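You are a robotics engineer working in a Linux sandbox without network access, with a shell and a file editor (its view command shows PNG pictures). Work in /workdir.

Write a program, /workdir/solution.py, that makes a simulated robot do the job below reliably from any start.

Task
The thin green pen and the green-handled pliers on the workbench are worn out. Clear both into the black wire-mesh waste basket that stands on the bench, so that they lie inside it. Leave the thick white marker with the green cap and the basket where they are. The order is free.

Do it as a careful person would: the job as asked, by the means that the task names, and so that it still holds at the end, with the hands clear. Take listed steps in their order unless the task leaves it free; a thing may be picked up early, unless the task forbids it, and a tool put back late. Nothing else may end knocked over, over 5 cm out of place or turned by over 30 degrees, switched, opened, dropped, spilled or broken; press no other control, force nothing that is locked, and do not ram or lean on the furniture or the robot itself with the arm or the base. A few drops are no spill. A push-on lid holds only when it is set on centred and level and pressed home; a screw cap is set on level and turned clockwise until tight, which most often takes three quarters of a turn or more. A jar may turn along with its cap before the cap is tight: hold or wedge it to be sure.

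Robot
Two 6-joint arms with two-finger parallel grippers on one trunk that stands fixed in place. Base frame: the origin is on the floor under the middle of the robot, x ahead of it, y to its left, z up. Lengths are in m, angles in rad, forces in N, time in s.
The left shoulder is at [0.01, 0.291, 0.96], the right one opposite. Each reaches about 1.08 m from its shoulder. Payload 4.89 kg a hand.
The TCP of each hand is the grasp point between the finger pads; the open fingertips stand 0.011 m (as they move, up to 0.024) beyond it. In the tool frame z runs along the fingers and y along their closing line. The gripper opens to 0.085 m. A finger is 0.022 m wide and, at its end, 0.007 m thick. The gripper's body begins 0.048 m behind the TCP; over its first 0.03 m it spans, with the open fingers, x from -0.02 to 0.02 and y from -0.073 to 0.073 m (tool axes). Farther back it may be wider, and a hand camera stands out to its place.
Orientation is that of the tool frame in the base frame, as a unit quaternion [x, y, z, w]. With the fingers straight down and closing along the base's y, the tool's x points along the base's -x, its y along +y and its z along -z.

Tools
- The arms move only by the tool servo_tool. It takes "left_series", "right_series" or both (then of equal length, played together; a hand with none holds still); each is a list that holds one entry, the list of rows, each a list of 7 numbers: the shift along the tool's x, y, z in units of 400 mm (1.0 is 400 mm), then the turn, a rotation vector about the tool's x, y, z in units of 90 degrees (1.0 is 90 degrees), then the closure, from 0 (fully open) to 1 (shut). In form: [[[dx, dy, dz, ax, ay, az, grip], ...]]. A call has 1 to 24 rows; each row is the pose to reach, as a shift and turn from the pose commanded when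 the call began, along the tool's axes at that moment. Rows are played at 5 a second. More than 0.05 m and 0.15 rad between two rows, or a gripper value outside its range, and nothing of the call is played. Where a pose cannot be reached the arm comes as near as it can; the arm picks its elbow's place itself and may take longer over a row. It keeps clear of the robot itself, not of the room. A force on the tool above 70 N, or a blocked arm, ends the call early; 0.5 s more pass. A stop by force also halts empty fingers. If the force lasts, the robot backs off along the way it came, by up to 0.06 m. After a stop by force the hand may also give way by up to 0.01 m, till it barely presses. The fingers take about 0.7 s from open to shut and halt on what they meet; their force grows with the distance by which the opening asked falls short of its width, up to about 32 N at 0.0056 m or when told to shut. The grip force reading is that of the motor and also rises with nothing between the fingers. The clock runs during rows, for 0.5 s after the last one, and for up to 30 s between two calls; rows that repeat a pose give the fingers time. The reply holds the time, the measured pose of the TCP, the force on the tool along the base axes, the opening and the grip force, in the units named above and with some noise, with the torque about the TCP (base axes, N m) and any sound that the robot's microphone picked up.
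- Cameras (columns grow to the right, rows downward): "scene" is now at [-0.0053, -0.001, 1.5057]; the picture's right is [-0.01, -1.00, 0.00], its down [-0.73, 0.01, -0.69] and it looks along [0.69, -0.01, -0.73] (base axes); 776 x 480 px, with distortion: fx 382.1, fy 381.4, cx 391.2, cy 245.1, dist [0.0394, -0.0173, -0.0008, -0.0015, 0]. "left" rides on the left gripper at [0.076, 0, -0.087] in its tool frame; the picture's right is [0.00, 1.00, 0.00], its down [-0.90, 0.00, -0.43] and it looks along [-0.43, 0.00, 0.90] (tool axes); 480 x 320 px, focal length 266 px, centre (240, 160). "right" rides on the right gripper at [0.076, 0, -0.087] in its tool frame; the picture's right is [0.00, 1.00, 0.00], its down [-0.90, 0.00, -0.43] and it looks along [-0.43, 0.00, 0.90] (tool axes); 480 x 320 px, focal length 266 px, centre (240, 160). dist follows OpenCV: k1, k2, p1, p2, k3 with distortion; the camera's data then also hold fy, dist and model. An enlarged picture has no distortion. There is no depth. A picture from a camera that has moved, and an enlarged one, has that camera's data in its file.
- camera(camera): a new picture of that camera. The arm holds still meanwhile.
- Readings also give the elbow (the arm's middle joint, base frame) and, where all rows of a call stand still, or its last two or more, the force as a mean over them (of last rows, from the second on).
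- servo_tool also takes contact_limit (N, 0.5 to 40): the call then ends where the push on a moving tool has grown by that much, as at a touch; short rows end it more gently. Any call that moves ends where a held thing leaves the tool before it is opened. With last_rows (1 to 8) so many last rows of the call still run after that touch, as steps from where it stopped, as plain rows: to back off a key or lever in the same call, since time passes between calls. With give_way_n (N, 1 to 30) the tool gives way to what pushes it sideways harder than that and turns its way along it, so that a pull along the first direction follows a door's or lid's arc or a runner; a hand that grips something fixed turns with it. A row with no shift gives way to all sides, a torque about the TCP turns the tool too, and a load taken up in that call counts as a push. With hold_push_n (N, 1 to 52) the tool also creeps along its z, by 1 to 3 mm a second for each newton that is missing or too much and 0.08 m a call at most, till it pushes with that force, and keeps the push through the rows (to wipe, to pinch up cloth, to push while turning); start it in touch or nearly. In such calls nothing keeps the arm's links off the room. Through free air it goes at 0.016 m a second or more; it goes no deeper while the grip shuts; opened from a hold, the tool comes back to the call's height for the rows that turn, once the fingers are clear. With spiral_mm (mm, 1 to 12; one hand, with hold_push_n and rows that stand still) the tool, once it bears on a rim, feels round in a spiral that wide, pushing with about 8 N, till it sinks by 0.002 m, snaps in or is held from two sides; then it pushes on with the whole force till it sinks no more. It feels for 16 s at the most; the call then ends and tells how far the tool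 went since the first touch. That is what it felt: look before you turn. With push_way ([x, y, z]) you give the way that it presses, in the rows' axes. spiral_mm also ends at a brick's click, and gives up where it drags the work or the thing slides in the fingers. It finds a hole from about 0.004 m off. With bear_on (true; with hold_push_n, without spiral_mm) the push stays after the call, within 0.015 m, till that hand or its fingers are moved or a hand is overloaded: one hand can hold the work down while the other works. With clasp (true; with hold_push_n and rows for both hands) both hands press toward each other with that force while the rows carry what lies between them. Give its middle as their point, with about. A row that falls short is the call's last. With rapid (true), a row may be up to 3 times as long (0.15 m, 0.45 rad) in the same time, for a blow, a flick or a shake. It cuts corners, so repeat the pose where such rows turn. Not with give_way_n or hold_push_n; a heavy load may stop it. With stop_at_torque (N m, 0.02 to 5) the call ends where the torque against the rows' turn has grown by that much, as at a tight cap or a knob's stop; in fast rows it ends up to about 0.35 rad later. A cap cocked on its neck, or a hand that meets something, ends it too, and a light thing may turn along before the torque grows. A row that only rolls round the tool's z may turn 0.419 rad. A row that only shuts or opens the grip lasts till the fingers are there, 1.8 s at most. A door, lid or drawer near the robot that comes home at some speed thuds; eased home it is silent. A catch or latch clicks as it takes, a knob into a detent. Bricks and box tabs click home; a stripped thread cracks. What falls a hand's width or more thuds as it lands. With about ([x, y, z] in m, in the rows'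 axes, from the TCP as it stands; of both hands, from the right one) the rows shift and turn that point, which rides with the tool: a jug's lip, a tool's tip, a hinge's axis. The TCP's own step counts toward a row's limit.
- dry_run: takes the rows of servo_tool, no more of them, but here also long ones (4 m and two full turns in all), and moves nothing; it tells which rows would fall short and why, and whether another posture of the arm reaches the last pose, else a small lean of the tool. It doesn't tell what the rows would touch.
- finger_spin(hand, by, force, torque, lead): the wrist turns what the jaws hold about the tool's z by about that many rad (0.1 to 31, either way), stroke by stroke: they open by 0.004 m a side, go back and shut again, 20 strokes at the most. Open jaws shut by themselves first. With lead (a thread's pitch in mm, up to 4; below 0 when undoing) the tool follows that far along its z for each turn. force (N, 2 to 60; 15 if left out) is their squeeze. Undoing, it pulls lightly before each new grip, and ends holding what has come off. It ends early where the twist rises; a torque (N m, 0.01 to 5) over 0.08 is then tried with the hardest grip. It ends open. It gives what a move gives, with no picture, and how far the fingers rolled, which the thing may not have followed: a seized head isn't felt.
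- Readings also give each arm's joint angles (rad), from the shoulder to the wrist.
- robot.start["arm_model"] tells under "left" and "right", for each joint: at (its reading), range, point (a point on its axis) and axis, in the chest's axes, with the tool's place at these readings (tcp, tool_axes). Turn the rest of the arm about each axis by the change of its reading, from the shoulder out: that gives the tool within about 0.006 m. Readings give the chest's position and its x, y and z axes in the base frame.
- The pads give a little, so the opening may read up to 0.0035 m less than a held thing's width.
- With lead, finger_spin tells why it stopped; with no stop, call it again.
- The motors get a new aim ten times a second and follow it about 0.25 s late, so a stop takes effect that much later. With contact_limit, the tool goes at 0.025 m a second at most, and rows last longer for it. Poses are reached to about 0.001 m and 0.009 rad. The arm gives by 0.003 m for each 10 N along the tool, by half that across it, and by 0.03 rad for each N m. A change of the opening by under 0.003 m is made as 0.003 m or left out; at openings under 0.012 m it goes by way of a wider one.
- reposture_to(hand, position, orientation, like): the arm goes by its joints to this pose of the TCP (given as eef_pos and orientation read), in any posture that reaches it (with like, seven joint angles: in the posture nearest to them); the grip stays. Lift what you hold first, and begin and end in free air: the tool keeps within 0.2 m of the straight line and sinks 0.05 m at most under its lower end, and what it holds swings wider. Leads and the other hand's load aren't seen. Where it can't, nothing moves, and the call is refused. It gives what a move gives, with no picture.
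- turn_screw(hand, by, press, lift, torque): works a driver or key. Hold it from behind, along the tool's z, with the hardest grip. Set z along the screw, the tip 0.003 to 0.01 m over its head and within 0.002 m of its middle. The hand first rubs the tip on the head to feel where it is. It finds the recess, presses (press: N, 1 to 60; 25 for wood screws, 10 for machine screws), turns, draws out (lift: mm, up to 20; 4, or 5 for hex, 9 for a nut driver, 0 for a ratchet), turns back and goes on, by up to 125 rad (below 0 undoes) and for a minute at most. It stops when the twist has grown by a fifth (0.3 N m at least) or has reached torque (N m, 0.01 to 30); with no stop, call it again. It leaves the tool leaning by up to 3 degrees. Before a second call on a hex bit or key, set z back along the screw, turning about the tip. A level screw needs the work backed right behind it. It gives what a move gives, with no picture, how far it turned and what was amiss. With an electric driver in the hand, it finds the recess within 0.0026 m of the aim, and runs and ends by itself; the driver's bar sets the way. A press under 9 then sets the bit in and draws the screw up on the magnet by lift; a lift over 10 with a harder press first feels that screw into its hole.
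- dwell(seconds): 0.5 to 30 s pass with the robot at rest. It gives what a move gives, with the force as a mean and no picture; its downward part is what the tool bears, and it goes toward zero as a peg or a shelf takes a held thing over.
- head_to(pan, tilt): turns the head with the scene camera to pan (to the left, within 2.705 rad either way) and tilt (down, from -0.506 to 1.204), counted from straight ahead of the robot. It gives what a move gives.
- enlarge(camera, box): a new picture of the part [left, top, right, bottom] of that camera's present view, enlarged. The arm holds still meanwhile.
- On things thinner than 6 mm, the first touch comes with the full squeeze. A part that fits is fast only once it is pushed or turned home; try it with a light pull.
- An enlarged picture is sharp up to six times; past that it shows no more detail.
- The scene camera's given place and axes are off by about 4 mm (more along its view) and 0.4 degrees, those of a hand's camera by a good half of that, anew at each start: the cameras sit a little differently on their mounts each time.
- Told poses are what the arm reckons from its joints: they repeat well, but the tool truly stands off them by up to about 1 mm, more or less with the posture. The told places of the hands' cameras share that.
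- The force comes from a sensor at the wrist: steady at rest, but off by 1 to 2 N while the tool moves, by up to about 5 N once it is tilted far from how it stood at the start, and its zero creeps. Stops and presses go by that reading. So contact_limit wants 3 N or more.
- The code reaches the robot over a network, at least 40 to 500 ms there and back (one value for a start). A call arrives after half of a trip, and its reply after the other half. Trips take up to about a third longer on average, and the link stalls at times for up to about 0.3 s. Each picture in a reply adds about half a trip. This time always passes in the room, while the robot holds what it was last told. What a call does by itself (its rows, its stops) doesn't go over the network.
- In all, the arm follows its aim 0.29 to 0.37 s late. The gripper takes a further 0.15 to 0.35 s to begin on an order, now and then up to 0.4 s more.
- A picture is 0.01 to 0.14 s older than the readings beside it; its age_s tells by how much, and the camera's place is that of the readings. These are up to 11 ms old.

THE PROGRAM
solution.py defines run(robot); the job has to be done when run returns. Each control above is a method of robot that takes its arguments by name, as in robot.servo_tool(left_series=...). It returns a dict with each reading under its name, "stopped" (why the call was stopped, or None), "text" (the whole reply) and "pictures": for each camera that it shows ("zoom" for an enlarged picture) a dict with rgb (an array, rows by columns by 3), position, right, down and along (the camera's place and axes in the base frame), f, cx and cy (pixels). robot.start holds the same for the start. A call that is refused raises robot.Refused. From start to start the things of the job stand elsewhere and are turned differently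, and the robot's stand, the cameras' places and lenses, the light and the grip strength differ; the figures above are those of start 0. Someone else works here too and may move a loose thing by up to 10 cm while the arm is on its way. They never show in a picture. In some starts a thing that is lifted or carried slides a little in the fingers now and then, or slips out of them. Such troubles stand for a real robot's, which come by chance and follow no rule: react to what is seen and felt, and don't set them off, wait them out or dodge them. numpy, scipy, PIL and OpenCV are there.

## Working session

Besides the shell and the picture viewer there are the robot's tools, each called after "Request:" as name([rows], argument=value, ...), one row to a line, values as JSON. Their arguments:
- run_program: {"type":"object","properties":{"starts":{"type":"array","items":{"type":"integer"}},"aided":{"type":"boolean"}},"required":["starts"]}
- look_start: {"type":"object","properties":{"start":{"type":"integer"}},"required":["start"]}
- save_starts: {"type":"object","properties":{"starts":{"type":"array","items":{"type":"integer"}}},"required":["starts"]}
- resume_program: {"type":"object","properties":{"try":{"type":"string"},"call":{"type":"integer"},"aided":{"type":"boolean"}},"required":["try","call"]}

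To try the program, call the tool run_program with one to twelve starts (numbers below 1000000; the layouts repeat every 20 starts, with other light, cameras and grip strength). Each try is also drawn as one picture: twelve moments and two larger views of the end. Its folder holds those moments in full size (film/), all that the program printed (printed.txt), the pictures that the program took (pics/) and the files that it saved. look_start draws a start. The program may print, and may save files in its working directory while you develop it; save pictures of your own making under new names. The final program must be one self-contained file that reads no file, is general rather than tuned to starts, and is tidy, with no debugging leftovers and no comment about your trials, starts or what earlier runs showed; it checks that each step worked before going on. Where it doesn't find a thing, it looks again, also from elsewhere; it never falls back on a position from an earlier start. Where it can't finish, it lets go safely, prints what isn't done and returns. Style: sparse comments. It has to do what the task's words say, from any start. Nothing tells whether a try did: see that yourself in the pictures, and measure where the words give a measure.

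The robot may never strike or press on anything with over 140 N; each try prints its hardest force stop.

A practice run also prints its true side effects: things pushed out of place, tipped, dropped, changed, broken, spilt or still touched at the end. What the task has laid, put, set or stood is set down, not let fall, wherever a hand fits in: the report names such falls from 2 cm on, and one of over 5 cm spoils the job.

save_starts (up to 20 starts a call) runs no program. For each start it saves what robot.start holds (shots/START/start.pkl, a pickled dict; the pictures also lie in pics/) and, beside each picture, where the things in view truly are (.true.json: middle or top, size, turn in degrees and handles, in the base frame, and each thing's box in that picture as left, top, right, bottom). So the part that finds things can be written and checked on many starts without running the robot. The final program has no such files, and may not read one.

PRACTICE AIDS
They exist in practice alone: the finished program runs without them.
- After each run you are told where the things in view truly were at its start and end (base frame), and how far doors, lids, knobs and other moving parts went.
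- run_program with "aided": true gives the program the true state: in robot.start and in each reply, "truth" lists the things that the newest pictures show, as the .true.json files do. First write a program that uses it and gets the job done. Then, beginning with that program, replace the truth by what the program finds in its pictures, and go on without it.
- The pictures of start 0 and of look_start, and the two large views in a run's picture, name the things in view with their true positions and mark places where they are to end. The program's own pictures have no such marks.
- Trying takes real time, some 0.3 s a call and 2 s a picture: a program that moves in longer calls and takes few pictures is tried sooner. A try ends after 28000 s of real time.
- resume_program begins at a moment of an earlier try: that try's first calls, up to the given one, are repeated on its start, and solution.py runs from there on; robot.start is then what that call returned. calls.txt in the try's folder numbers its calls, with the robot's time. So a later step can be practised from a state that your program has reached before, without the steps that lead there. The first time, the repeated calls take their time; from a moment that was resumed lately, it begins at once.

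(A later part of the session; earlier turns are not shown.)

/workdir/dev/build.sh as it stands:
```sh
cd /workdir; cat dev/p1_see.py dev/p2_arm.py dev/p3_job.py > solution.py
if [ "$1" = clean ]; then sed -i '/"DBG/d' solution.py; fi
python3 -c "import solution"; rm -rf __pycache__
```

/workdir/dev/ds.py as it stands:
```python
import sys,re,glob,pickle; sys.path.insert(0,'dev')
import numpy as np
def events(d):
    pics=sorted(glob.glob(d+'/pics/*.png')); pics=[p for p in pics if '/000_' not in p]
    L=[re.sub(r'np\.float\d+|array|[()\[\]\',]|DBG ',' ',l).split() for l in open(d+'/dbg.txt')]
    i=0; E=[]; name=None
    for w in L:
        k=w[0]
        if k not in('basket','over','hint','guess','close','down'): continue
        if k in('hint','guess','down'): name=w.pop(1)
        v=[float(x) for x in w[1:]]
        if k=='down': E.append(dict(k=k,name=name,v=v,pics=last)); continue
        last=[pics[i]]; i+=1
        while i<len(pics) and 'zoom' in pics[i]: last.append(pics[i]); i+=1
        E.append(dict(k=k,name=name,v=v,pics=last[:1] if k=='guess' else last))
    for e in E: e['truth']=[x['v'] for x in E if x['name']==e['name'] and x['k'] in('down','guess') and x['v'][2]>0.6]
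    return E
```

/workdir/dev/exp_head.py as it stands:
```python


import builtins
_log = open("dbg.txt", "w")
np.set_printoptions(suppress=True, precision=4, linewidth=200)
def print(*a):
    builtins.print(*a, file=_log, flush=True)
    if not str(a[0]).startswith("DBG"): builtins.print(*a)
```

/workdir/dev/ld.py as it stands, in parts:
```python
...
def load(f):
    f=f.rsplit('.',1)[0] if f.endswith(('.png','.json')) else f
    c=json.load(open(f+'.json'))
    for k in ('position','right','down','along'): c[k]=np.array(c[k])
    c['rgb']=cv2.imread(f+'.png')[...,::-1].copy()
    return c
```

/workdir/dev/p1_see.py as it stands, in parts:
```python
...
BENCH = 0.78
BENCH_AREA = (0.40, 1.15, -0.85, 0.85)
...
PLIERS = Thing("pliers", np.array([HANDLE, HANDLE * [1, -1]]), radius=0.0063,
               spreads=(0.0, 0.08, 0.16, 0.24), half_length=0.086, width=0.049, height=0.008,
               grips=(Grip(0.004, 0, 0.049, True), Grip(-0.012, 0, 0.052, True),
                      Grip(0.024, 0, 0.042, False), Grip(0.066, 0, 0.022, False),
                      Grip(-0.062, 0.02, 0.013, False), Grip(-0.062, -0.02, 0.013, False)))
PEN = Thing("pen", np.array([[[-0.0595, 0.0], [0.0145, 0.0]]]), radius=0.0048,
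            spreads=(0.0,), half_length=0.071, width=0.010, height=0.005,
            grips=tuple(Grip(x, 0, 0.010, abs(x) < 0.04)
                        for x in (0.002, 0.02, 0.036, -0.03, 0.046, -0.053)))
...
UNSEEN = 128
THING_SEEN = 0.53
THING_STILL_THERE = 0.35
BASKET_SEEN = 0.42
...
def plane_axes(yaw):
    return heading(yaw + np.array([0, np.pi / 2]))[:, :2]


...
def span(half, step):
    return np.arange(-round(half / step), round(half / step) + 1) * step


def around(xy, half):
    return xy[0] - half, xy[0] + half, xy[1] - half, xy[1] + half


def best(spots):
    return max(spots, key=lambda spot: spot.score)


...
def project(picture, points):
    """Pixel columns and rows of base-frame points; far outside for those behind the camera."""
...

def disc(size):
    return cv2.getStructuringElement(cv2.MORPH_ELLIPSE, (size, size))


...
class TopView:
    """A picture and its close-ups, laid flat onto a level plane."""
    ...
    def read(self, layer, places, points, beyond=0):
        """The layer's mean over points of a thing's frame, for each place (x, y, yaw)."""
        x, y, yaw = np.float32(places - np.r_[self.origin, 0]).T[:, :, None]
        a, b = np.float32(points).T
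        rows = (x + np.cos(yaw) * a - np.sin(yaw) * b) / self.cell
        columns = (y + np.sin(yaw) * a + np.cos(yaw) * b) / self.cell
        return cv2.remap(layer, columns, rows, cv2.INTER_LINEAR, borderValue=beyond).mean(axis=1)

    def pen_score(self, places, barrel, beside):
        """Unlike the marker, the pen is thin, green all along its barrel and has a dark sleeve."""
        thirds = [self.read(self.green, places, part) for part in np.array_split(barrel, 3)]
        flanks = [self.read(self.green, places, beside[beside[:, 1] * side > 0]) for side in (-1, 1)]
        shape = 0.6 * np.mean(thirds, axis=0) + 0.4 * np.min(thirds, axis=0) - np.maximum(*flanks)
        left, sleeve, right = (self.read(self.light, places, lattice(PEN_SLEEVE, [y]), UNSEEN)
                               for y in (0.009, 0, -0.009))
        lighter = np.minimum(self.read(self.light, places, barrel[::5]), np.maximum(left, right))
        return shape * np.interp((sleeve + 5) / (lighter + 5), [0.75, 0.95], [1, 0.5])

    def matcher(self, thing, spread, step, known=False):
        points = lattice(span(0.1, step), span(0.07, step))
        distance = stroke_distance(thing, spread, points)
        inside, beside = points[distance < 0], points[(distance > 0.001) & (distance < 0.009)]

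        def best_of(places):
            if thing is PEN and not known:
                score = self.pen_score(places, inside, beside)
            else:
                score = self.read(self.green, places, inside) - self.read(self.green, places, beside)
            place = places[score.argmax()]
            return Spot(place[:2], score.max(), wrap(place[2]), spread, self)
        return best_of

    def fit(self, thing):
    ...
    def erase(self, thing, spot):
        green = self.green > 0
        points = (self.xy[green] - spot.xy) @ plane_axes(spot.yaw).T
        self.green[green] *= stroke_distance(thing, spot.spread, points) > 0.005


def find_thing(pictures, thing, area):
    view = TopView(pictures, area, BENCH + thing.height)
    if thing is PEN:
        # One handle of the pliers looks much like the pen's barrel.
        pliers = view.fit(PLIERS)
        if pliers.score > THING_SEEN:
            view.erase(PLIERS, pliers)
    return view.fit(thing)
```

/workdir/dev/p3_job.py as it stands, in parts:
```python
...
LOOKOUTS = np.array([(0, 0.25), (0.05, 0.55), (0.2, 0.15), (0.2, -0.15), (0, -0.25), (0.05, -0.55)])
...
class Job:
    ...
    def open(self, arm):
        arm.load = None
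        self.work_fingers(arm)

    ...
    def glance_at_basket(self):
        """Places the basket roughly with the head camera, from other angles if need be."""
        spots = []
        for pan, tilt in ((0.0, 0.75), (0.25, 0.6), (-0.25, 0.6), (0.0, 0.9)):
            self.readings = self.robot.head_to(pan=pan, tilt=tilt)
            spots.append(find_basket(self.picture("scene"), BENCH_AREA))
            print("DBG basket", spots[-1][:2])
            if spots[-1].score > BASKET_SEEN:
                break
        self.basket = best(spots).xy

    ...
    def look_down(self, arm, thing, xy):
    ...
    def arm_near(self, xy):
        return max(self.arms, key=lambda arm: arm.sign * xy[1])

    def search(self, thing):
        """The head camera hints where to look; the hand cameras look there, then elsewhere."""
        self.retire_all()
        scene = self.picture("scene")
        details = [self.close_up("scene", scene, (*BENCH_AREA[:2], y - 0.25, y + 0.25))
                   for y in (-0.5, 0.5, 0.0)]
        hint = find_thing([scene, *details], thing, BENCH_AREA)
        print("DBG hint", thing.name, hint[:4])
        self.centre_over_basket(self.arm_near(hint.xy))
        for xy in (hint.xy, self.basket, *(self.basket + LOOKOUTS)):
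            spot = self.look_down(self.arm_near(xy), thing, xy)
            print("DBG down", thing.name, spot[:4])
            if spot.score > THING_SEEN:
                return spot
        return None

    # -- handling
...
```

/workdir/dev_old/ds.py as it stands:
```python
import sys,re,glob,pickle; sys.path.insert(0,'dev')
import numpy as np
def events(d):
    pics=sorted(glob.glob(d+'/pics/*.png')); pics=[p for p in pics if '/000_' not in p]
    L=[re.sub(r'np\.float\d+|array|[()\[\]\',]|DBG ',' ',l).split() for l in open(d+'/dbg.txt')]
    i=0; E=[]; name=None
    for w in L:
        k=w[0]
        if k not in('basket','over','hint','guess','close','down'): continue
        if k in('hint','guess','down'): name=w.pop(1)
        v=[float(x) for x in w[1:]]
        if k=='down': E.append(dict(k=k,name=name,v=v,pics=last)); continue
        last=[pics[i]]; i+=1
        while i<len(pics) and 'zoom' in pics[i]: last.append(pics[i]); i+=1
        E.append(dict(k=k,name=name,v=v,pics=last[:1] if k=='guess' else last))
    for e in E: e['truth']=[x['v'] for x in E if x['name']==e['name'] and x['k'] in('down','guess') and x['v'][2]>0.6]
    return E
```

View /workdir/dev/a.png

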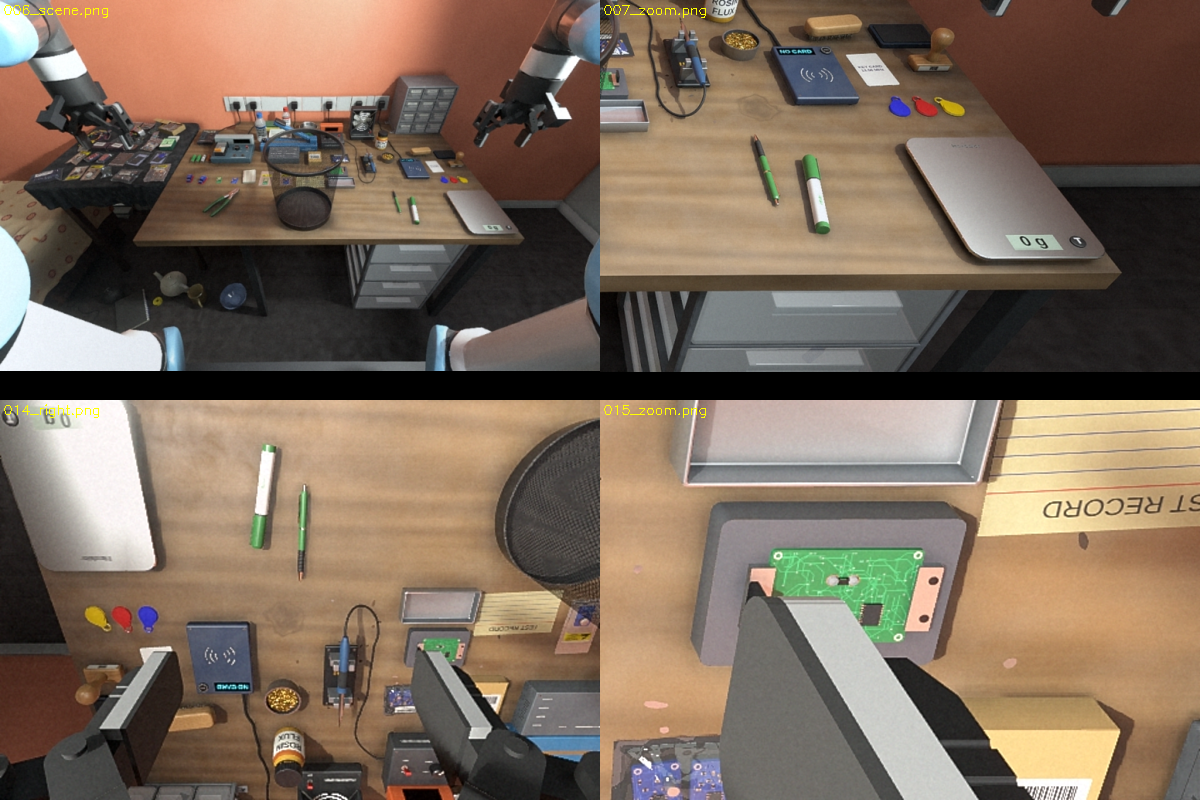

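```bash
cd /workdir && cat dev/ev.py; cat > /tmp/q.py <<'E'
import sys; sys.path.insert(0,'dev')
from p1_see import *; from ld import load
p=load('runs/013_start117/pics/014_right')
v=TopView([p],BENCH_AREA,.785); print(v.fit(PLIERS)[:4]); print(v.fit(PEN)[:4])
E
python3 /tmp/q.py; P=runs/013_start117/pics; ls $P | grep png | head -75 | tail -62| tr '\n' ' '
```

```text
import sys,glob,collections; sys.path.insert(0,'dev')
from ds import *; from ld import load
from p1_see import *
from multiprocessing import Pool
cv2.setNumThreads(1)
def job(e):
    th=PEN if e['name']=='pen' else PLIERS; ps=[load(p) for p in e['pics']]
    area=BENCH_AREA if e['k'] in('hint','guess') else around(e['v'],.16)
    r=find_thing(ps,th,area); t=0
    if any(np.linalg.norm(r.xy-v[:2])<(.04 if e['k']=='hint' else .012) and abs(wrap(r.yaw-v[3]))<.15 for v in e['truth']):
        t=r.score; r.view.erase(th,r); r=r.view.fit(th)
    return e['k'],e['name'],t,r.score,e['pics'][0][5:].replace('/pics','').replace('start',''),e['v'][2],r.xy.round(2)
E=[]
for d in sys.argv[1:]:
    seen=set()
    for e in events(d):
        key=(e['k'],e['name'],tuple(np.round(np.array(e['v'][:2])*20)),round(load(e['pics'][0])['position'][2]*70))
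        if e['k'] in('hint','guess','down','close') and key not in seen: seen.add(key); E.append(e)
with Pool(2) as P: R=P.map(job,E,1)
G=collections.defaultdict(list)
for r in R: G[r[:2]].append(r[2:])
for k in sorted(G):
    g=G[k]; T=sorted([x for x in g if x[0]>0],key=lambda x:x[0]); F=sorted(g,key=lambda x:-x[1])
    print(k,len(g),'median %.2f'%np.median([x[0] for x in T]))
    print('   low ',*[f'{x[0]:.2f} {x[2]}' for x in T[:4]])
    print('   miss',*[f'{x[2]}({x[3]:.2f})' for x in g if x[0]==0])
    print('   false',*[f'{x[1]:.2f} {x[2]}{x[4]}' for x in F[:3]])
(array([ 0.66348746, -0.39954   ]), np.float32(0.5617577), np.float64(2.932793265790645), np.float64(0.11))
(array([ 0.7145, -0.379 ]), np.float64(0.8981669545173645), np.float64(-0.04700000000000015), np.float64(0.0))
024_left.png 025_zoom.png 028_left.png 029_zoom.png 032_left.png 033_zoom.png 037_right.png 038_zoom.png 041_right.png 042_zoom.png 045_right.png 046_zoom.png 049_scene.png 050_zoom.png 051_zoom.png 052_zoom.png 055_left.png 057_left.png 058_zoom.png 063_left.png 065_left.png 069_scene.png 070_zoom.png 071_zoom.png 072_zoom.png 075_left.png 077_left.png 078_zoom.png 082_left.png 085_left.png 088_left.png 099_scene.png 100_zoom.png 101_zoom.png 102_zoom.png 104_left.png 107_left.png 108_zoom.png 112_left.png 114_left.png 117_left.png 126_left.png 135_scene.png 136_zoom.png 137_zoom.png 138_zoom.png 140_right.png 142_right.png 143_zoom.png 146_scene.png 147_zoom.png 148_zoom.png 149_zoom.png 151_right.png 153_right.png 154_zoom.png 157_right.png 158_zoom.png 162_left.png 163_zoom.png 165_left.png 166_zoom.png 
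```

```bash
cd /workdir && cat dev/ds.py; python3 - <<'E'
def sub(f,a,b):
    s=open(f).read(); assert s.count(a)==1,(f,a,s.count(a)); open(f,'w').write(s.replace(a,b))
f='dev/p1_see.py'
sub(f,'''    view = TopView(pictures, area, BENCH + thing.height)
    if thing is PEN:
        # One handle of the pliers looks much like the pen's barrel.
        pliers = view.fit(PLIERS)
        if pliers.score > THING_SEEN:
            view.erase(PLIERS, pliers)
    return view.fit(thing)''','''    """A handle of the pliers looks much like the pen's barrel, so the better fit claims its green."""
    view = TopView(pictures, area, BENCH + thing.height)
    other = PLIERS if thing is PEN else PEN
    spot, rival = view.fit(thing), view.fit(other)
    if rival.score > max(spot.score, THING_SEEN):
        view.erase(other, rival)
        spot = view.fit(thing)
    return spot''')
sub(f,'''    def matcher(self''','''    def pliers_score(self, places, handles, beside):
        """Unlike pen and marker side by side, the pliers are green all along both handles."""
        halves = [self.read(self.green, places, part) for side in (-1, 1)
                  for part in np.array_split(handles[handles[:, 1] * side > 0], 2)]
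        return evenly_high(halves) - self.read(self.green, places, beside)

    def matcher(self''')
sub(f,"0.6 * np.mean(thirds, axis=0) + 0.4 * np.min(thirds, axis=0) - np","evenly_high(thirds) - np")
sub(f,'''def disc(size):''','''def evenly_high(parts):
    return 0.6 * np.mean(parts, axis=0) + 0.4 * np.min(parts, axis=0)


def disc(size):''')
sub(f,'''            if thing is PEN and not known:
                score = self.pen_score(places, inside, beside)
            else:
                score = self.read(self.green, places, inside) - self.read(self.green, places, beside)
''','''            if known:
                score = self.read(self.green, places, inside) - self.read(self.green, places, beside)
            elif thing is PEN:
                score = self.pen_score(places, inside, beside)
            else:
                score = self.pliers_score(places, inside, beside)
''')
E
cat > dev/t4.py <<'E'
# pen pasted at random places beside the marker
import sys; sys.path.insert(0,'dev')
from p1_see import *; from ld import load
from multiprocessing import Pool
cv2.setNumThreads(1)
p=load('runs/013_start117/pics/014_right'); img=p['rgb']
pen=(np.array([.7145,-.379]),-.047); mk=(np.array([.662,-.432]),np.radians(-10))
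def quad(xy,yaw,a,b):
    P=xy+np.array([(a,b),(a,-b),(-a,-b),(-a,b)])@plane_axes(yaw)
    return np.float32(np.c_[project(p,np.c_[P,np.full(4,.785)])])-.5
m=np.zeros(img.shape[:2],np.uint8); cv2.fillPoly(m,[np.int32(quad(*pen,.08,.014).round())],1); bg=cv2.inpaint(np.ascontiguousarray(img),m,3,cv2.INPAINT_TELEA)
m2=np.zeros(img.shape[:2],np.float32); cv2.fillPoly(m2,[np.int32(quad(*pen,.073,.006).round())],1)
def one(k):
    rng=np.random.default_rng(k)
    while 1:
        yaw=mk[1]+rng.choice([0,np.pi])+rng.normal()*(.3 if k%3 else 1.5); xy=mk[0]+np.array([rng.uniform(-.14,.14),rng.uniform(-.09,.09)])@plane_axes(mk[1])
        A=xy+np.outer(span(.07,.002),plane_axes(yaw)[0]); B=mk[0]+np.outer(span(.065,.002),plane_axes(mk[1])[0])
        d=np.linalg.norm(A[:,None]-B,axis=-1).min()
        if d>.016 and A[:,0].min()>.53: break
    H=cv2.getPerspectiveTransform(quad(*pen,.07,.03),quad(xy,yaw,.07,.03)); w=lambda x:cv2.warpPerspective(x,H,(480,320),flags=cv2.INTER_CUBIC)
    a=w(m2).clip(0,1)[...,None]; q=dict(p,rgb=np.uint8(a*w(img)+(1-a)*bg)); area=around(mk[0],.25)
    s=find_thing([q],PEN,area); raw=TopView([q],area,.788).fit(PLIERS); t=find_thing([q],PLIERS,area)
    return s.score,np.linalg.norm(s.xy-xy),raw.score,t.score,d
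with Pool(2) as P: R=np.array(P.map(one,range(200)))
np.set_printoptions(precision=3,suppress=True)
print('lowest pen',R[R[:,0].argsort()[:4]],'max err',R[:,1].max(),'pliers raw max',np.sort(R[:,2])[-4:],'after',R[:,3].max())
E
time python3 dev/t4.py
```

```text
import sys,re,glob,pickle; sys.path.insert(0,'dev')
import numpy as np
def events(d):
    pics=sorted(glob.glob(d+'/pics/*.png')); pics=[p for p in pics if '/000_' not in p]
    L=[re.sub(r'np\.float\d+|array|[()\[\]\',]|DBG ',' ',l).split() for l in open(d+'/dbg.txt')]
    i=0; E=[]; name=None
    for w in L:
        k=w[0]
        if k not in('basket','over','hint','guess','close','down'): continue
        if k in('hint','guess','down'): name=w.pop(1)
        v=[float(x) for x in w[1:]]
        if k=='down': E.append(dict(k=k,name=name,v=v,pics=last)); continue
        last=[pics[i]]; i+=1
        while i<len(pics) and 'zoom' in pics[i]: last.append(pics[i]); i+=1
        E.append(dict(k=k,name=name,v=v,pics=last[:1] if k=='guess' else last))
    for e in E: e['truth']=[x['v'] for x in E if x['name']==e['name'] and x['k'] in('down','guess') and x['v'][2]>0.6]
    return E
lowest pen [[0.507 0.    0.147 0.147 0.019]
 [0.665 0.    0.167 0.074 0.018]
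 [0.723 0.    0.186 0.075 0.019]
 [0.764 0.002 0.21  0.08  0.047]] max err 0.0048729636163808675 pliers raw max [0.502 0.506 0.506 0.508] after 0.14678767323493958
real	6m25.999s
user	12m32.674s
sys	0m4.493s
```

```bash
cd /workdir && time timeout 575 python3 dev/ev.py runs/013_* | cut -c1-700
```

```text
('close', 'pen') 27 median 0.90
   low  0.63 013_118/027_right.png 0.69 013_119/022_right.png 0.70 013_119/026_right.png 0.73 013_118/022_right.png
   miss 013_117/181_right.png(0.14) 013_117/357_right.png(0.09) 013_184/022_right.png(0.69)
   false 0.69 013_184/022_right.png[ 0.76 -0.26] 0.26 013_118/020_right.png[ 0.74 -0.43] 0.24 013_117/357_right.png[ 0.89 -0.17]
('close', 'pliers') 30 median 0.88
   low  0.81 013_184/091_left.png 0.84 013_117/117_left.png 0.84 013_117/114_left.png 0.85 013_117/088_left.png
   miss 013_117/065_left.png(0.49)
   false 0.19 013_184/085_left.png[0.68 0.06] 0.12 013_120/067_left.png[0.74 0.31] 0.09 013_120/098_left.png[0.74 0.31]
('down', 'pen') 22 median 0.91
   low  0.85 013_141/047_right.png 0.86 013_162/014_right.png 0.88 013_120/014_right.png 0.90 013_117/248_right.png
   miss 013_117/014_right.png(0.22) 013_117/018_right.png(0.10) 013_117/024_left.png(0.24) 013_117/028_left.png(0.25) 013_117/032_left.png(0.30) 013_117/153_right.png(0.52) 013_117/157_right.png(0.00) 013_117/165_left.png(0.25) 013_117/168_left.png(0.30) 013_117/190_right.png(0.50) 013_117/276_left.png(0.24)
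   false 0.51 013_117/018_right.png[0.73 0.34] 0.49 013_117/190_right.png[ 0.65 -0.03] 0.49 013_117/153_right.png[ 0.65 -0.03]
('down', 'pliers') 11 median 0.89
   low  0.87 013_116/058_left.png 0.87 013_117/142_right.png 0.88 013_141/090_left.png 0.88 013_117/057_left.png
   miss
   false 0.20 013_184/079_left.png[0.67 0.06] 0.06 013_117/057_left.png[0.89 0.16] 0.05 013_116/058_left.png[0.88 0.4 ]
('guess', 'pen') 25 median 0.86
   low  0.67 013_117/028_left.png 0.75 013_184/067_right.png 0.77 013_116/046_right.png 0.78 013_118/047_right.png
   miss 013_117/032_left.png(0.37) 013_117/168_left.png(0.29) 013_117/209_right.png(0.36)
   false 0.68 013_162/046_right.png[0.68 0.41] 0.61 013_117/157_right.png[0.64 0.02] 0.54 013_116/046_right.png[0.79 0.38]
('guess', 'pliers') 18 median 0.81
   low  0.67 013_141/119_left.png 0.70 013_184/109_left.png 0.72 013_118/090_left.png 0.72 013_162/089_left.png
   miss 013_116/089_left.png(0.58)
   false 0.58 013_116/089_left.png[0.71 0.01] 0.33 013_162/089_left.png[ 0.96 -0.14] 0.31 013_117/142_right.png[ 0.91 -0.19]
('hint', 'pen') 10 median 0.80
   low  0.75 013_141/006_scene.png 0.77 013_120/006_scene.png 0.77 013_184/006_scene.png 0.78 013_184/026_scene.png
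   miss
   false 0.63 013_162/006_scene.png[0.65 0.45] 0.52 013_117/006_scene.png[0.68 0.32] 0.50 013_119/006_scene.png[0.64 0.49]
('hint', 'pliers') 11 median 0.66
   low  0.58 013_141/082_scene.png 0.62 013_118/051_scene.png 0.63 013_117/099_scene.png 0.65 013_117/049_scene.png
   miss 013_116/050_scene.png(0.58)
   false 0.57 013_116/050_scene.png[0.78 0.3 ] 0.33 013_141/082_scene.png[ 1.02 -0.06] 0.32 013_162/050_scene.png[ 0.95 -0.07]
real	3m20.323s
user	6m23.420s
sys	0m4.024s
```

```bash
cd /workdir && python3 - <<'E'
def sub(f,a,b):
    s=open(f).read(); assert s.count(a)==1,(f,a,s.count(a)); open(f,'w').write(s.replace(a,b))
sub('dev/p1_see.py',"THING_SEEN = 0.53\n","THING_CERTAIN = 0.7\nTHING_SEEN = 0.53\n")
sub('dev/p3_job.py','''        for xy in (hint.xy, self.basket, *(self.basket + LOOKOUTS)):
            spot = self.look_down(self.arm_near(xy), thing, xy)
            print("DBG down", thing.name, spot[:4])
            if spot.score > THING_SEEN:
                return spot
        return None
''','''        spots = []
        for xy in (hint.xy, self.basket, *(self.basket + LOOKOUTS)):
            spots.append(self.look_down(self.arm_near(xy), thing, xy))
            print("DBG down", thing.name, spots[-1][:4])
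            if spots[-1].score > THING_CERTAIN:
                break
        return best(spots) if best(spots).score > THING_SEEN else None
''')
E
sh dev/build.sh && cat dev/exp_head.py >> solution.py
```

```text
(no output)
```

Request:
run_program(starts=[117,137,157,203,205,206,207,208,209,210,211,219])

```text
start 117: the program ran to its end; ended at 309 s after 152 calls; force stops 0; side effects: none; picture: runs/014_start117/film.png
truly, at the start (base frame, m): pen middle [0.712, -0.377, 0.785], turned -3.0 degrees; waste paper basket middle [0.67, 0.0, 0.925], turned -90.0 degrees; pliers middle [0.713, 0.32, 0.788], turned -34.0 degrees
truly, at the end (base frame, m): pen middle [0.699, -0.038, 0.788], turned 61.0 degrees; waste paper basket middle [0.67, 0.0, 0.925], turned -90.0 degrees; pliers middle [0.659, 0.018, 0.795], turned 2.0 degrees; marker pen middle [0.66, -0.43, 0.789], turned -10.0 degrees
truly, parts that move: sprung holder jaw slides from 0 (shut) to 10 (open) mm: -0.2 at the start, -0.2 to -0.2 on the way, -0.2 at the end; brass wool slides from 0 (shut) to 8 (open) mm: -0 at the start, -0 to -0 on the way, -0 at the end; top drawer unit drawer slides from 0 (shut) to 328 (open) mm: 0 at the start, 0 to 0 on the way, 0 at the end; small carton flap turns from 0 (shut) to 88 (open) degrees: 0 at the start, 0 to 0 on the way, 0 at the end; test button slides from 0 (shut) to 2 (open) mm: -0 at the start, -0 to -0 on the way, -0 at the end; flash button slides from 0 (shut) to 2 (open) mm: -0 at the start, -0 to -0 on the way, -0 at the end; tester lid turns from 0 (shut) to 95 (open) degrees: -0 at the start, -0 to -0 on the way, -0 at the end; tester pressure plate slides from 0 (shut) to 12 (open) mm: -0 at the start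, -0 to -0 on the way, -0 at the end
Setback: stopped in row 12 (right hand): the held thing left the tool; the commanded pose is now the measured one
Setback: stopped in row 10 (right hand): the held thing left the tool; the commanded pose is now the measured one
Setback: stopped in row 6 (left hand): the held thing left the tool; the commanded pose is now the measured one
Setback: stopped in row 6 (left hand): the held thing left the tool; the commanded pose is now the measured one
pen: in the basket
pliers: in the basket

start 137: the program ran to its end; ended at 354 s after 156 calls; force stops 0; side effects: pen on the floor; pen was dropped, not set down; picture: runs/014_start137/film.png
truly, at the start (base frame, m): pen middle [0.712, -0.377, 0.785], turned -3.0 degrees; waste paper basket middle [0.67, 0.0, 0.925], turned -90.0 degrees; pliers middle [0.713, 0.32, 0.788], turned -34.0 degrees
truly, at the end (base frame, m): pen middle [0.346, -0.271, 0.005], turned -169.0 degrees; waste paper basket middle [0.669, 0.0, 0.925], turned -90.0 degrees; pliers middle [0.66, 0.006, 0.792], turned 1.0 degrees; marker pen middle [0.66, -0.43, 0.789], turned -10.0 degrees
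truly, parts that move: sprung holder jaw slides from 0 (shut) to 10 (open) mm: -0.2 at the start, -0.2 to -0.2 on the way, -0.2 at the end; brass wool slides from 0 (shut) to 8 (open) mm: -0 at the start, -0 to -0 on the way, -0 at the end; top drawer unit drawer slides from 0 (shut) to 328 (open) mm: 0 at the start, 0 to 0 on the way, 0 at the end; enrol button slides from 0 (shut) to 2 (open) mm: -0 at the start, -0 to -0 on the way, -0 at the end; small carton flap turns from 0 (shut) to 88 (open) degrees: 0 at the start, 0 to 0 on the way, 0 at the end; tester lid turns from 0 (shut) to 95 (open) degrees: -0 at the start, -0 to -0 on the way, -0 at the end; tester pressure plate slides from 0 (shut) to 12 (open) mm: -0 at the start, -0 to -0 on the way, -0 at the end; sealer arm turns from -28 (shut) to 0 (open) degrees: -28 at the start, -28 to -28 on the way, -28 at the end
Setback: stopped in row 6 (right hand): the held thing left the tool; the commanded pose is now the measured one
Setback: stopped in row 12 (right hand): the held thing left the tool; the commanded pose is now the measured one
Cannot see the pen.
Cannot see the pen.
pen: NOT DONE
pliers: in the basket

start 157: the program ran to its end; ended at 272 s after 121 calls; force stops 0; side effects: none; picture: runs/014_start157/film.png
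truly, at the start (base frame, m): pen middle [0.712, -0.377, 0.785], turned -3.0 degrees; waste paper basket middle [0.67, 0.0, 0.925], turned -90.0 degrees; pliers middle [0.713, 0.32, 0.788], turned -34.0 degrees
truly, at the end (base frame, m): pen middle [0.65, -0.032, 0.789], turned 1.0 degrees; waste paper basket middle [0.67, 0.0, 0.925], turned -90.0 degrees; pliers middle [0.661, 0.009, 0.792], turned 6.0 degrees; marker pen middle [0.66, -0.43, 0.789], turned -10.0 degrees
truly, parts that move: sprung holder jaw slides from 0 (shut) to 10 (open) mm: -0.2 at the start, -0.2 to -0.2 on the way, -0.2 at the end; brass wool slides from 0 (shut) to 8 (open) mm: -0 at the start, -0 to -0 on the way, -0 at the end; top drawer unit drawer slides from 0 (shut) to 328 (open) mm: 0 at the start, 0 to 0 on the way, 0 at the end; small carton flap turns from 0 (shut) to 88 (open) degrees: 0 at the start, 0 to 0 on the way, 0 at the end; test button slides from 0 (shut) to 2 (open) mm: -0 at the start, -0 to -0 on the way, -0 at the end; flash button slides from 0 (shut) to 2 (open) mm: -0 at the start, -0 to -0 on the way, -0 at the end; tester lid turns from 0 (shut) to 95 (open) degrees: -0 at the start, -0 to -0 on the way, -0 at the end; tester pressure plate slides from 0 (shut) to 12 (open) mm: -0 at the start, -0 to -0 on the way, -0 at the end
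Setback: stopped in row 6 (left hand): the held thing left the tool; the commanded pose is now the measured one
Setback: stopped in row 5 (left hand): the held thing left the tool; the commanded pose is now the measured one
pen: in the basket
pliers: in the basket

start 203: the program ran to its end; ended at 507 s after 228 calls; force stops 0; side effects: none; picture: runs/014_start203/film.png
truly, at the start (base frame, m): pen middle [0.618, -0.416, 0.785], turned 90.0 degrees; waste paper basket middle [0.72, -0.05, 0.925], turned -90.0 degrees; pliers middle [0.643, 0.447, 0.788], turned 69.0 degrees
truly, at the end (base frame, m): pen middle [0.688, -0.114, 0.789], turned 155.0 degrees; waste paper basket middle [0.72, -0.05, 0.925], turned -90.0 degrees; pliers middle [0.711, -0.035, 0.792], turned -3.0 degrees
truly, parts that move: kitchen scale tare button slides from 0 (shut) to 2 (open) mm: -0 at the start, -0 to -0 on the way, -0 at the end; sprung holder jaw slides from 0 (shut) to 10 (open) mm: -0.2 at the start, -0.2 to -0.2 on the way, -0.2 at the end; top drawer unit drawer slides from 0 (shut) to 328 (open) mm: 0 at the start, 0 to 0 on the way, 0 at the end; small carton flap turns from 0 (shut) to 88 (open) degrees: 0 at the start, 0 to 0 on the way, 0 at the end; brass wool slides from 0 (shut) to 8 (open) mm: -0 at the start, -0 to -0 on the way, -0 at the end; tester lid turns from 0 (shut) to 95 (open) degrees: -0 at the start, -0 to -0 on the way, -0 at the end; voltage dial turns from 0 (shut) to 270 (open) degrees: 0 at the start, 0 to 0 on the way, 0 at the end; tester pressure plate slides from 0 (shut) to 12 (open) mm: -0 at the start, -0 to -0 on the way, -0 at the end
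Setback: the place of the pen has changed
Setback: stopped in row 13 (right hand): the held thing left the tool; the commanded pose is now the measured one
Setback: stopped in row 7 (left hand): the held thing left the tool; the commanded pose is now the measured one
Setback: stopped in row 5 (left hand): the held thing left the tool; the commanded pose is now the measured one
Setback: stopped in row 6 (left hand): the held thing left the tool; the commanded pose is now the measured one
Setback: stopped in row 4 (left hand): the held thing left the tool; the commanded pose is now the measured one
Setback: stopped in row 6 (left hand): the held thing left the tool; the commanded pose is now the measured one
pen: in the basket
pliers: in the basket

start 205: the program ran to its end; ended at 182 s after 72 calls; force stops 0; side effects: none; picture: runs/014_start205/film.png
truly, at the start (base frame, m): pen middle [0.593, -0.304, 0.785], turned 105.0 degrees; waste paper basket middle [0.67, -0.05, 0.925], turned -90.0 degrees; pliers middle [0.582, 0.362, 0.788], turned -66.0 degrees
truly, at the end (base frame, m): pen middle [0.645, -0.075, 0.788], turned 177.0 degrees; waste paper basket middle [0.67, -0.05, 0.925], turned -90.0 degrees; pliers middle [0.669, -0.038, 0.792], turned 0.0 degrees; marker pen middle [0.66, -0.48, 0.789], turned -10.0 degrees
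truly, parts that move: sprung holder jaw slides from 0 (shut) to 10 (open) mm: -0.2 at the start, -0.2 to -0.2 on the way, -0.2 at the end; small carton flap turns from 0 (shut) to 88 (open) degrees: 0 at the start, 0 to 0 on the way, 0 at the end; top drawer unit drawer slides from 0 (shut) to 328 (open) mm: 0 at the start, 0 to 0 on the way, 0 at the end; brass wool slides from 0 (shut) to 8 (open) mm: -0 at the start, -0 to -0 on the way, -0 at the end; test button slides from 0 (shut) to 2 (open) mm: -0 at the start, -0 to -0 on the way, -0 at the end; flash button slides from 0 (shut) to 2 (open) mm: -0 at the start, -0 to -0 on the way, -0 at the end; tester lid turns from 0 (shut) to 95 (open) degrees: -0 at the start, -0 to -0 on the way, -0 at the end; voltage dial turns from 0 (shut) to 270 (open) degrees: 0 at the start, 0 to 0 on the way, 0 at the end
pen: in the basket
pliers: in the basket

start 206: the program ran to its end; ended at 257 s after 116 calls; force stops 0; side effects: none; picture: runs/014_start206/film.png
truly, at the start (base frame, m): pen middle [0.589, -0.205, 0.785], turned 43.0 degrees; waste paper basket middle [0.67, 0.0, 0.925], turned -90.0 degrees; pliers middle [0.661, 0.298, 0.788], turned 52.0 degrees
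truly, at the end (base frame, m): pen middle [0.646, -0.035, 0.788], turned 1.0 degrees; waste paper basket middle [0.67, 0.0, 0.925], turned -90.0 degrees; pliers middle [0.658, 0.014, 0.792], turned -7.0 degrees; marker pen middle [0.66, -0.43, 0.789], turned -10.0 degrees
truly, parts that move: sprung holder jaw slides from 0 (shut) to 10 (open) mm: -0.2 at the start, -0.2 to -0.2 on the way, -0.2 at the end; small carton flap turns from 0 (shut) to 88 (open) degrees: 0 at the start, 0 to 0 on the way, 0 at the end; brass wool slides from 0 (shut) to 8 (open) mm: -0 at the start, -0 to -0 on the way, -0 at the end; flash button slides from 0 (shut) to 2 (open) mm: -0 at the start, -0 to -0 on the way, -0 at the end; test button slides from 0 (shut) to 2 (open) mm: -0 at the start, -0 to -0 on the way, -0 at the end; tester lid turns from 0 (shut) to 95 (open) degrees: -0 at the start, -0 to -0 on the way, -0 at the end; tester pressure plate slides from 0 (shut) to 12 (open) mm: -0 at the start, -0 to -0 on the way, -0 at the end; voltage dial turns from 0 (shut) to 270 (open) degrees: 0 at the start, 0 to 0 on the way, 0 at the end
Setback: lost sight of the pen
Setback: stopped in row 5 (left hand): the held thing left the tool; the commanded pose is now the measured one
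pen: in the basket
pliers: in the basket

start 207: the program ran to its end; ended at 182 s after 72 calls; force stops 0; side effects: none; picture: runs/014_start207/film.png
truly, at the start (base frame, m): pen middle [0.804, -0.324, 0.785], turned -4.0 degrees; waste paper basket middle [0.74, 0.037, 0.925], turned -88.0 degrees; pliers middle [0.738, 0.456, 0.788], turned -164.0 degrees
truly, at the end (base frame, m): pen middle [0.72, 0.008, 0.788], turned -1.0 degrees; waste paper basket middle [0.74, 0.037, 0.925], turned -88.0 degrees; pliers middle [0.725, 0.052, 0.792], turned -179.0 degrees
truly, parts that move: sprung holder jaw slides from 0 (shut) to 10 (open) mm: -0.2 at the start, -0.2 to -0.2 on the way, -0.2 at the end; brass wool slides from 0 (shut) to 8 (open) mm: -0 at the start, -0 to -0 on the way, -0 at the end; top drawer unit drawer slides from 0 (shut) to 328 (open) mm: 0 at the start, 0 to 0 on the way, 0 at the end; small carton flap turns from 0 (shut) to 88 (open) degrees: 0 at the start, 0 to 0 on the way, 0 at the end; tester lid turns from 0 (shut) to 95 (open) degrees: -0 at the start, -0 to -0 on the way, -0 at the end; test button slides from 0 (shut) to 2 (open) mm: -0 at the start, -0 to -0 on the way, -0 at the end; tester pressure plate slides from 0 (shut) to 12 (open) mm: -0 at the start, -0 to -0 on the way, -0 at the end; voltage dial turns from 0 (shut) to 270 (open) degrees: 0 at the start, 0 to 0 on the way, 0 at the end
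pen: in the basket
pliers: in the basket

start 208: the program ran to its end; ended at 158 s after 72 calls; force stops 0; side effects: none; picture: runs/014_start208/film.png
truly, at the start (base frame, m): pen middle [0.633, -0.218, 0.785], turned -96.0 degrees; waste paper basket middle [0.67, 0.0, 0.925], turned -90.0 degrees; pliers middle [0.686, 0.268, 0.788], turned -168.0 degrees
truly, at the end (base frame, m): pen middle [0.653, -0.018, 0.788], turned 180.0 degrees; waste paper basket middle [0.67, 0.0, 0.925], turned -90.0 degrees; pliers middle [0.657, 0.027, 0.792], turned -177.0 degrees; marker pen middle [0.66, -0.43, 0.789], turned -10.0 degrees
truly, parts that move: sprung holder jaw slides from 0 (shut) to 10 (open) mm: -0.2 at the start, -0.2 to -0.2 on the way, -0.2 at the end; small carton flap turns from 0 (shut) to 88 (open) degrees: 0 at the start, 0 to 0 on the way, 0 at the end; top drawer unit drawer slides from 0 (shut) to 328 (open) mm: 0 at the start, 0 to 0 on the way, 0 at the end; brass wool slides from 0 (shut) to 8 (open) mm: -0 at the start, -0 to -0 on the way, -0 at the end; flash button slides from 0 (shut) to 2 (open) mm: -0 at the start, -0 to -0 on the way, -0 at the end; test button slides from 0 (shut) to 2 (open) mm: -0 at the start, -0 to -0 on the way, -0 at the end; tester lid turns from 0 (shut) to 95 (open) degrees: -0 at the start, -0 to -0 on the way, -0 at the end; tester pressure plate slides from 0 (shut) to 12 (open) mm: -0 at the start, -0 to -0 on the way, -0 at the end
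pen: in the basket
pliers: in the basket

start 209: the program ran to its end; ended at 266 s after 104 calls; force stops 0; side effects: none; picture: runs/014_start209/film.png
truly, at the start (base frame, m): pen middle [0.712, -0.224, 0.785], turned -86.0 degrees; waste paper basket middle [0.67, 0.0, 0.925], turned -90.0 degrees; pliers middle [0.645, 0.462, 0.788], turned -153.0 degrees
truly, at the end (base frame, m): pen middle [0.645, -0.027, 0.788], turned -179.0 degrees; waste paper basket middle [0.671, 0.0, 0.925], turned -90.0 degrees; pliers middle [0.664, 0.036, 0.792], turned 177.0 degrees; marker pen middle [0.66, -0.43, 0.789], turned -10.0 degrees
truly, parts that move: sprung holder jaw slides from 0 (shut) to 10 (open) mm: -0.2 at the start, -0.2 to -0.2 on the way, -0.2 at the end; small carton flap turns from 0 (shut) to 88 (open) degrees: 0 at the start, 0 to 0 on the way, 0 at the end; brass wool slides from 0 (shut) to 8 (open) mm: -0 at the start, -0 to -0 on the way, -0 at the end; tester lid turns from 0 (shut) to 95 (open) degrees: -0 at the start, -0 to -0 on the way, -0 at the end; test button slides from 0 (shut) to 2 (open) mm: -0 at the start, -0 to -0 on the way, -0 at the end; tester pressure plate slides from 0 (shut) to 12 (open) mm: -0 at the start, -0 to -0 on the way, -0 at the end; voltage dial turns from 0 (shut) to 270 (open) degrees: 0 at the start, 0 to 0 on the way, 0 at the end
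Setback: stopped in row 5 (left hand): the held thing left the tool; the commanded pose is now the measured one
Setback: stopped in row 12 (left hand): the held thing left the tool; the commanded pose is now the measured one
pen: in the basket
pliers: in the basket

start 210: the program ran to its end; ended at 166 s after 73 calls; force stops 0; side effects: none; picture: runs/014_start210/film.png
truly, at the start (base frame, m): pen middle [0.862, -0.338, 0.785], turned -167.0 degrees; waste paper basket middle [0.72, 0.05, 0.925], turned -90.0 degrees; pliers middle [0.679, 0.256, 0.788], turned -177.0 degrees
truly, at the end (base frame, m): pen middle [0.702, 0.017, 0.789], turned 164.0 degrees; waste paper basket middle [0.72, 0.05, 0.925], turned -90.0 degrees; pliers middle [0.705, 0.067, 0.792], turned -179.0 degrees
truly, parts that move: sprung holder jaw slides from 0 (shut) to 10 (open) mm: -0.2 at the start, -0.2 to -0.2 on the way, -0.2 at the end; brass wool slides from 0 (shut) to 8 (open) mm: -0 at the start, -0 to -0 on the way, -0 at the end; enrol button slides from 0 (shut) to 2 (open) mm: -0 at the start, -0 to -0 on the way, -0 at the end; top drawer unit drawer slides from 0 (shut) to 328 (open) mm: 0 at the start, 0 to 0 on the way, 0 at the end; small carton flap turns from 0 (shut) to 88 (open) degrees: 0 at the start, 0 to 0 on the way, 0 at the end; flash button slides from 0 (shut) to 2 (open) mm: -0 at the start, -0 to -0 on the way, -0 at the end; test button slides from 0 (shut) to 2 (open) mm: -0 at the start, -0 to -0 on the way, -0 at the end; tester lid turns from 0 (shut) to 95 (open) degrees: -0 at the start, -0 to -0 on the way, -0 at the end
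pen: in the basket
pliers: in the basket

start 211: the program ran to its end; ended at 221 s after 90 calls; force stops 0; side effects: none; picture: runs/014_start211/film.png
truly, at the start (base frame, m): pen middle [0.599, -0.291, 0.785], turned 14.0 degrees; waste paper basket middle [0.67, -0.05, 0.925], turned -90.0 degrees; pliers middle [0.758, 0.427, 0.788], turned -75.0 degrees
truly, at the end (base frame, m): pen middle [0.647, -0.081, 0.79], turned -9.0 degrees; waste paper basket middle [0.67, -0.05, 0.925], turned -90.0 degrees; pliers middle [0.673, -0.038, 0.792], turned 0.0 degrees; marker pen middle [0.66, -0.48, 0.789], turned -10.0 degrees
truly, parts that move: sprung holder jaw slides from 0 (shut) to 10 (open) mm: -0.2 at the start, -0.2 to -0.2 on the way, -0.2 at the end; small carton flap turns from 0 (shut) to 88 (open) degrees: 0 at the start, 0 to 0 on the way, 0 at the end; brass wool slides from 0 (shut) to 8 (open) mm: -0 at the start, -0 to -0 on the way, -0 at the end; top drawer unit drawer slides from 0 (shut) to 328 (open) mm: 0 at the start, 0 to 0 on the way, 0 at the end; tester lid turns from 0 (shut) to 95 (open) degrees: -0 at the start, -0 to -0 on the way, -0 at the end; tester pressure plate slides from 0 (shut) to 12 (open) mm: -0 at the start, -0 to -0 on the way, -0 at the end; test button slides from 0 (shut) to 2 (open) mm: -0 at the start, -0 to -0 on the way, -0 at the end; voltage dial turns from 0 (shut) to 270 (open) degrees: 0 at the start, 0 to 0 on the way, 0 at the end
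Setback: the place of the pen has changed
pen: in the basket
pliers: in the basket

start 219: the program ran to its end; ended at 252 s after 120 calls; force stops 0; side effects: none; picture: runs/014_start219/film.png
truly, at the start (base frame, m): pen middle [0.913, -0.377, 0.785], turned -172.0 degrees; waste paper basket middle [0.72, 0.05, 0.925], turned -90.0 degrees; pliers middle [0.663, 0.473, 0.788], turned -79.0 degrees
truly, at the end (base frame, m): pen middle [0.695, 0.016, 0.79], turned -179.0 degrees; waste paper basket middle [0.72, 0.05, 0.925], turned -90.0 degrees; pliers middle [0.709, 0.051, 0.792], turned 0.0 degrees
truly, parts that move: brass wool slides from 0 (shut) to 8 (open) mm: -0 at the start, -0 to -0 on the way, -0 at the end; enrol button slides from 0 (shut) to 2 (open) mm: -0 at the start, -0 to -0 on the way, -0 at the end; sprung holder jaw slides from 0 (shut) to 10 (open) mm: -0.2 at the start, -0.2 to -0.2 on the way, -0.2 at the end; small carton flap turns from 0 (shut) to 88 (open) degrees: 0 at the start, 0 to 0 on the way, 0 at the end; test button slides from 0 (shut) to 2 (open) mm: -0 at the start, -0 to -0 on the way, -0 at the end; tester lid turns from 0 (shut) to 95 (open) degrees: -0 at the start, -0 to -0 on the way, -0 at the end; flash button slides from 0 (shut) to 2 (open) mm: -0 at the start, -0 to -0 on the way, -0 at the end; tester pressure plate slides from 0 (shut) to 12 (open) mm: -0 at the start, -0 to -0 on the way, -0 at the end
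Setback: the place of the pen has changed
Setback: stopped in row 14 (right hand): the held thing left the tool; the commanded pose is now the measured one
Setback: stopped in row 6 (left hand): the held thing left the tool; the commanded pose is now the measured one
pen: in the basket
pliers: in the basket
```

```bash
cd /workdir && cat > dev/slips.py <<'E'
import sys,re,glob,numpy as np
for f in sys.argv[1:]:
    L=[re.sub(r'np\.float\d+|array|[()\[\]\',]|DBG ',' ',l).split() for l in open(f)]
    for i,w in enumerate(L):
        if w[0]=='touch': t0=float(w[2])
        if w[0]=='down': nm=w[1]
        if w[0]=='over': b=np.array(w[1:3],float)
        if w[0]=='Setback:' and 'held' in w:
            a=np.array(L[i+1][1:],float); p=a[1:7] if w[5]=='left' else a[7:13]
            nx=next((x for x in L[i:] if x[0]=='down' and x[1]==nm and float(x[4])>.6),None)
            d=(np.array(nx[2:4],float)-p[:2]).round(3) if nx else None
            print(f.split('/')[1][:12].ljust(12),nm[:3],'dt %.1f'%(a[0]-t0),'z %.2f'%(p[2]-.78),'rel',(p[:2]-b).round(2),'yaw %.1f'%p[3],'->',d,'%.1f'%float(nx[5]) if nx else '')
E
python3 dev/slips.py runs/01[0-4]_*/dbg.txt | sort -k2,2 -k6,6n | awk '$6>0.09'; python3 dev/slips.py runs/01[0-4]_*/dbg.txt | awk '$6<=0.09{n[$2]++} END{for(k in n)print k,n[k]}'; cat runs/01[0-4]_*/dbg.txt | grep -c "DBG release"
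```

```text
010_start6   pen dt 19.8 z 0.16 rel [-0.01 -0.02] yaw -0.0 -> [-0.005  0.003] -0.0
012_start6   pli dt 11.9 z 0.15 rel [0.   0.25] yaw 0.0 -> [-0.014 -0.004] -0.0
010_start5   pli dt 15.6 z 0.33 rel [-0.    0.25] yaw -0.0 -> [-0.01  -0.064] 0.1
010_start5   pli dt 13.9 z 0.38 rel [-0.    0.25] yaw 0.0 -> [-0.003 -0.038] -0.4
011_start23  pen dt 21.2 z 0.14 rel [-0.02 -0.02] yaw -0.0 -> [0.038 0.026] -2.7
011_start23  pen dt 15.9 z 0.39 rel [-0.   -0.25] yaw 0.0 -> [ 0.    -0.002] 3.0
011_start23  pli dt 11.9 z 0.17 rel [-0.    0.25] yaw -0.0 -> [-0.008  0.002] 0.1
011_start12  pli dt 13.9 z 0.32 rel [0.   0.25] yaw 0.0 -> [0.003 0.124] 1.4
012_start12  pli dt 14.4 z 0.33 rel [-0.    0.25] yaw 0.0 -> [ 0.025 -0.012] -3.0
011_start12  pli dt 13.4 z 0.38 rel [0.   0.25] yaw 0.0 -> [ 0.028 -0.081] 2.5
014_start203 pen dt 22.6 z 0.14 rel [-0.02 -0.02] yaw 0.0 -> [-0.004 -0.002] -3.0
014_start219 pen dt 19.6 z 0.14 rel [-0.01 -0.03] yaw -0.0 -> [0.004 0.005] -2.9
013_start141 pen dt 13.8 z 0.24 rel [-0.   -0.25] yaw -0.0 -> [ 0.008 -0.   ] -0.1
014_start117 pen dt 12.2 z 0.39 rel [-0.   -0.25] yaw -0.0 -> [-0.013 -0.022] -0.1
014_start117 pen dt 14.0 z 0.39 rel [-0. -0.] yaw 0.0 -> [ 0.033 -0.036] 1.2
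014_start137 pen dt 12.3 z 0.39 rel [ 0.   -0.25] yaw -0.0 -> None 
013_start117 pli dt 21.9 z 0.15 rel [0.   0.01] yaw 0.0 -> [-0.014 -0.021] -0.3
014_start209 pli dt 23.8 z 0.15 rel [-0.01  0.02] yaw 0.0 -> [0.008 0.01 ] 3.1
014_start203 pli dt 12.8 z 0.20 rel [0.   0.25] yaw 0.0 -> [-0.009  0.007] 0.2
014_start117 pli dt 12.8 z 0.22 rel [-0.    0.25] yaw -0.0 -> [-0.007  0.057] -0.2
014_start203 pli dt 11.5 z 0.22 rel [0.   0.25] yaw -0.0 -> [-0.003 -0.008] -0.3
014_start203 pli dt 17.5 z 0.38 rel [-0.    0.06] yaw -0.0 -> [-0.026  0.132] 0.6
014_start206 pli dt 16.0 z 0.39 rel [0.   0.15] yaw 0.0 -> [-0.039  0.129] -0.1
pen 5
pli 22
74
```

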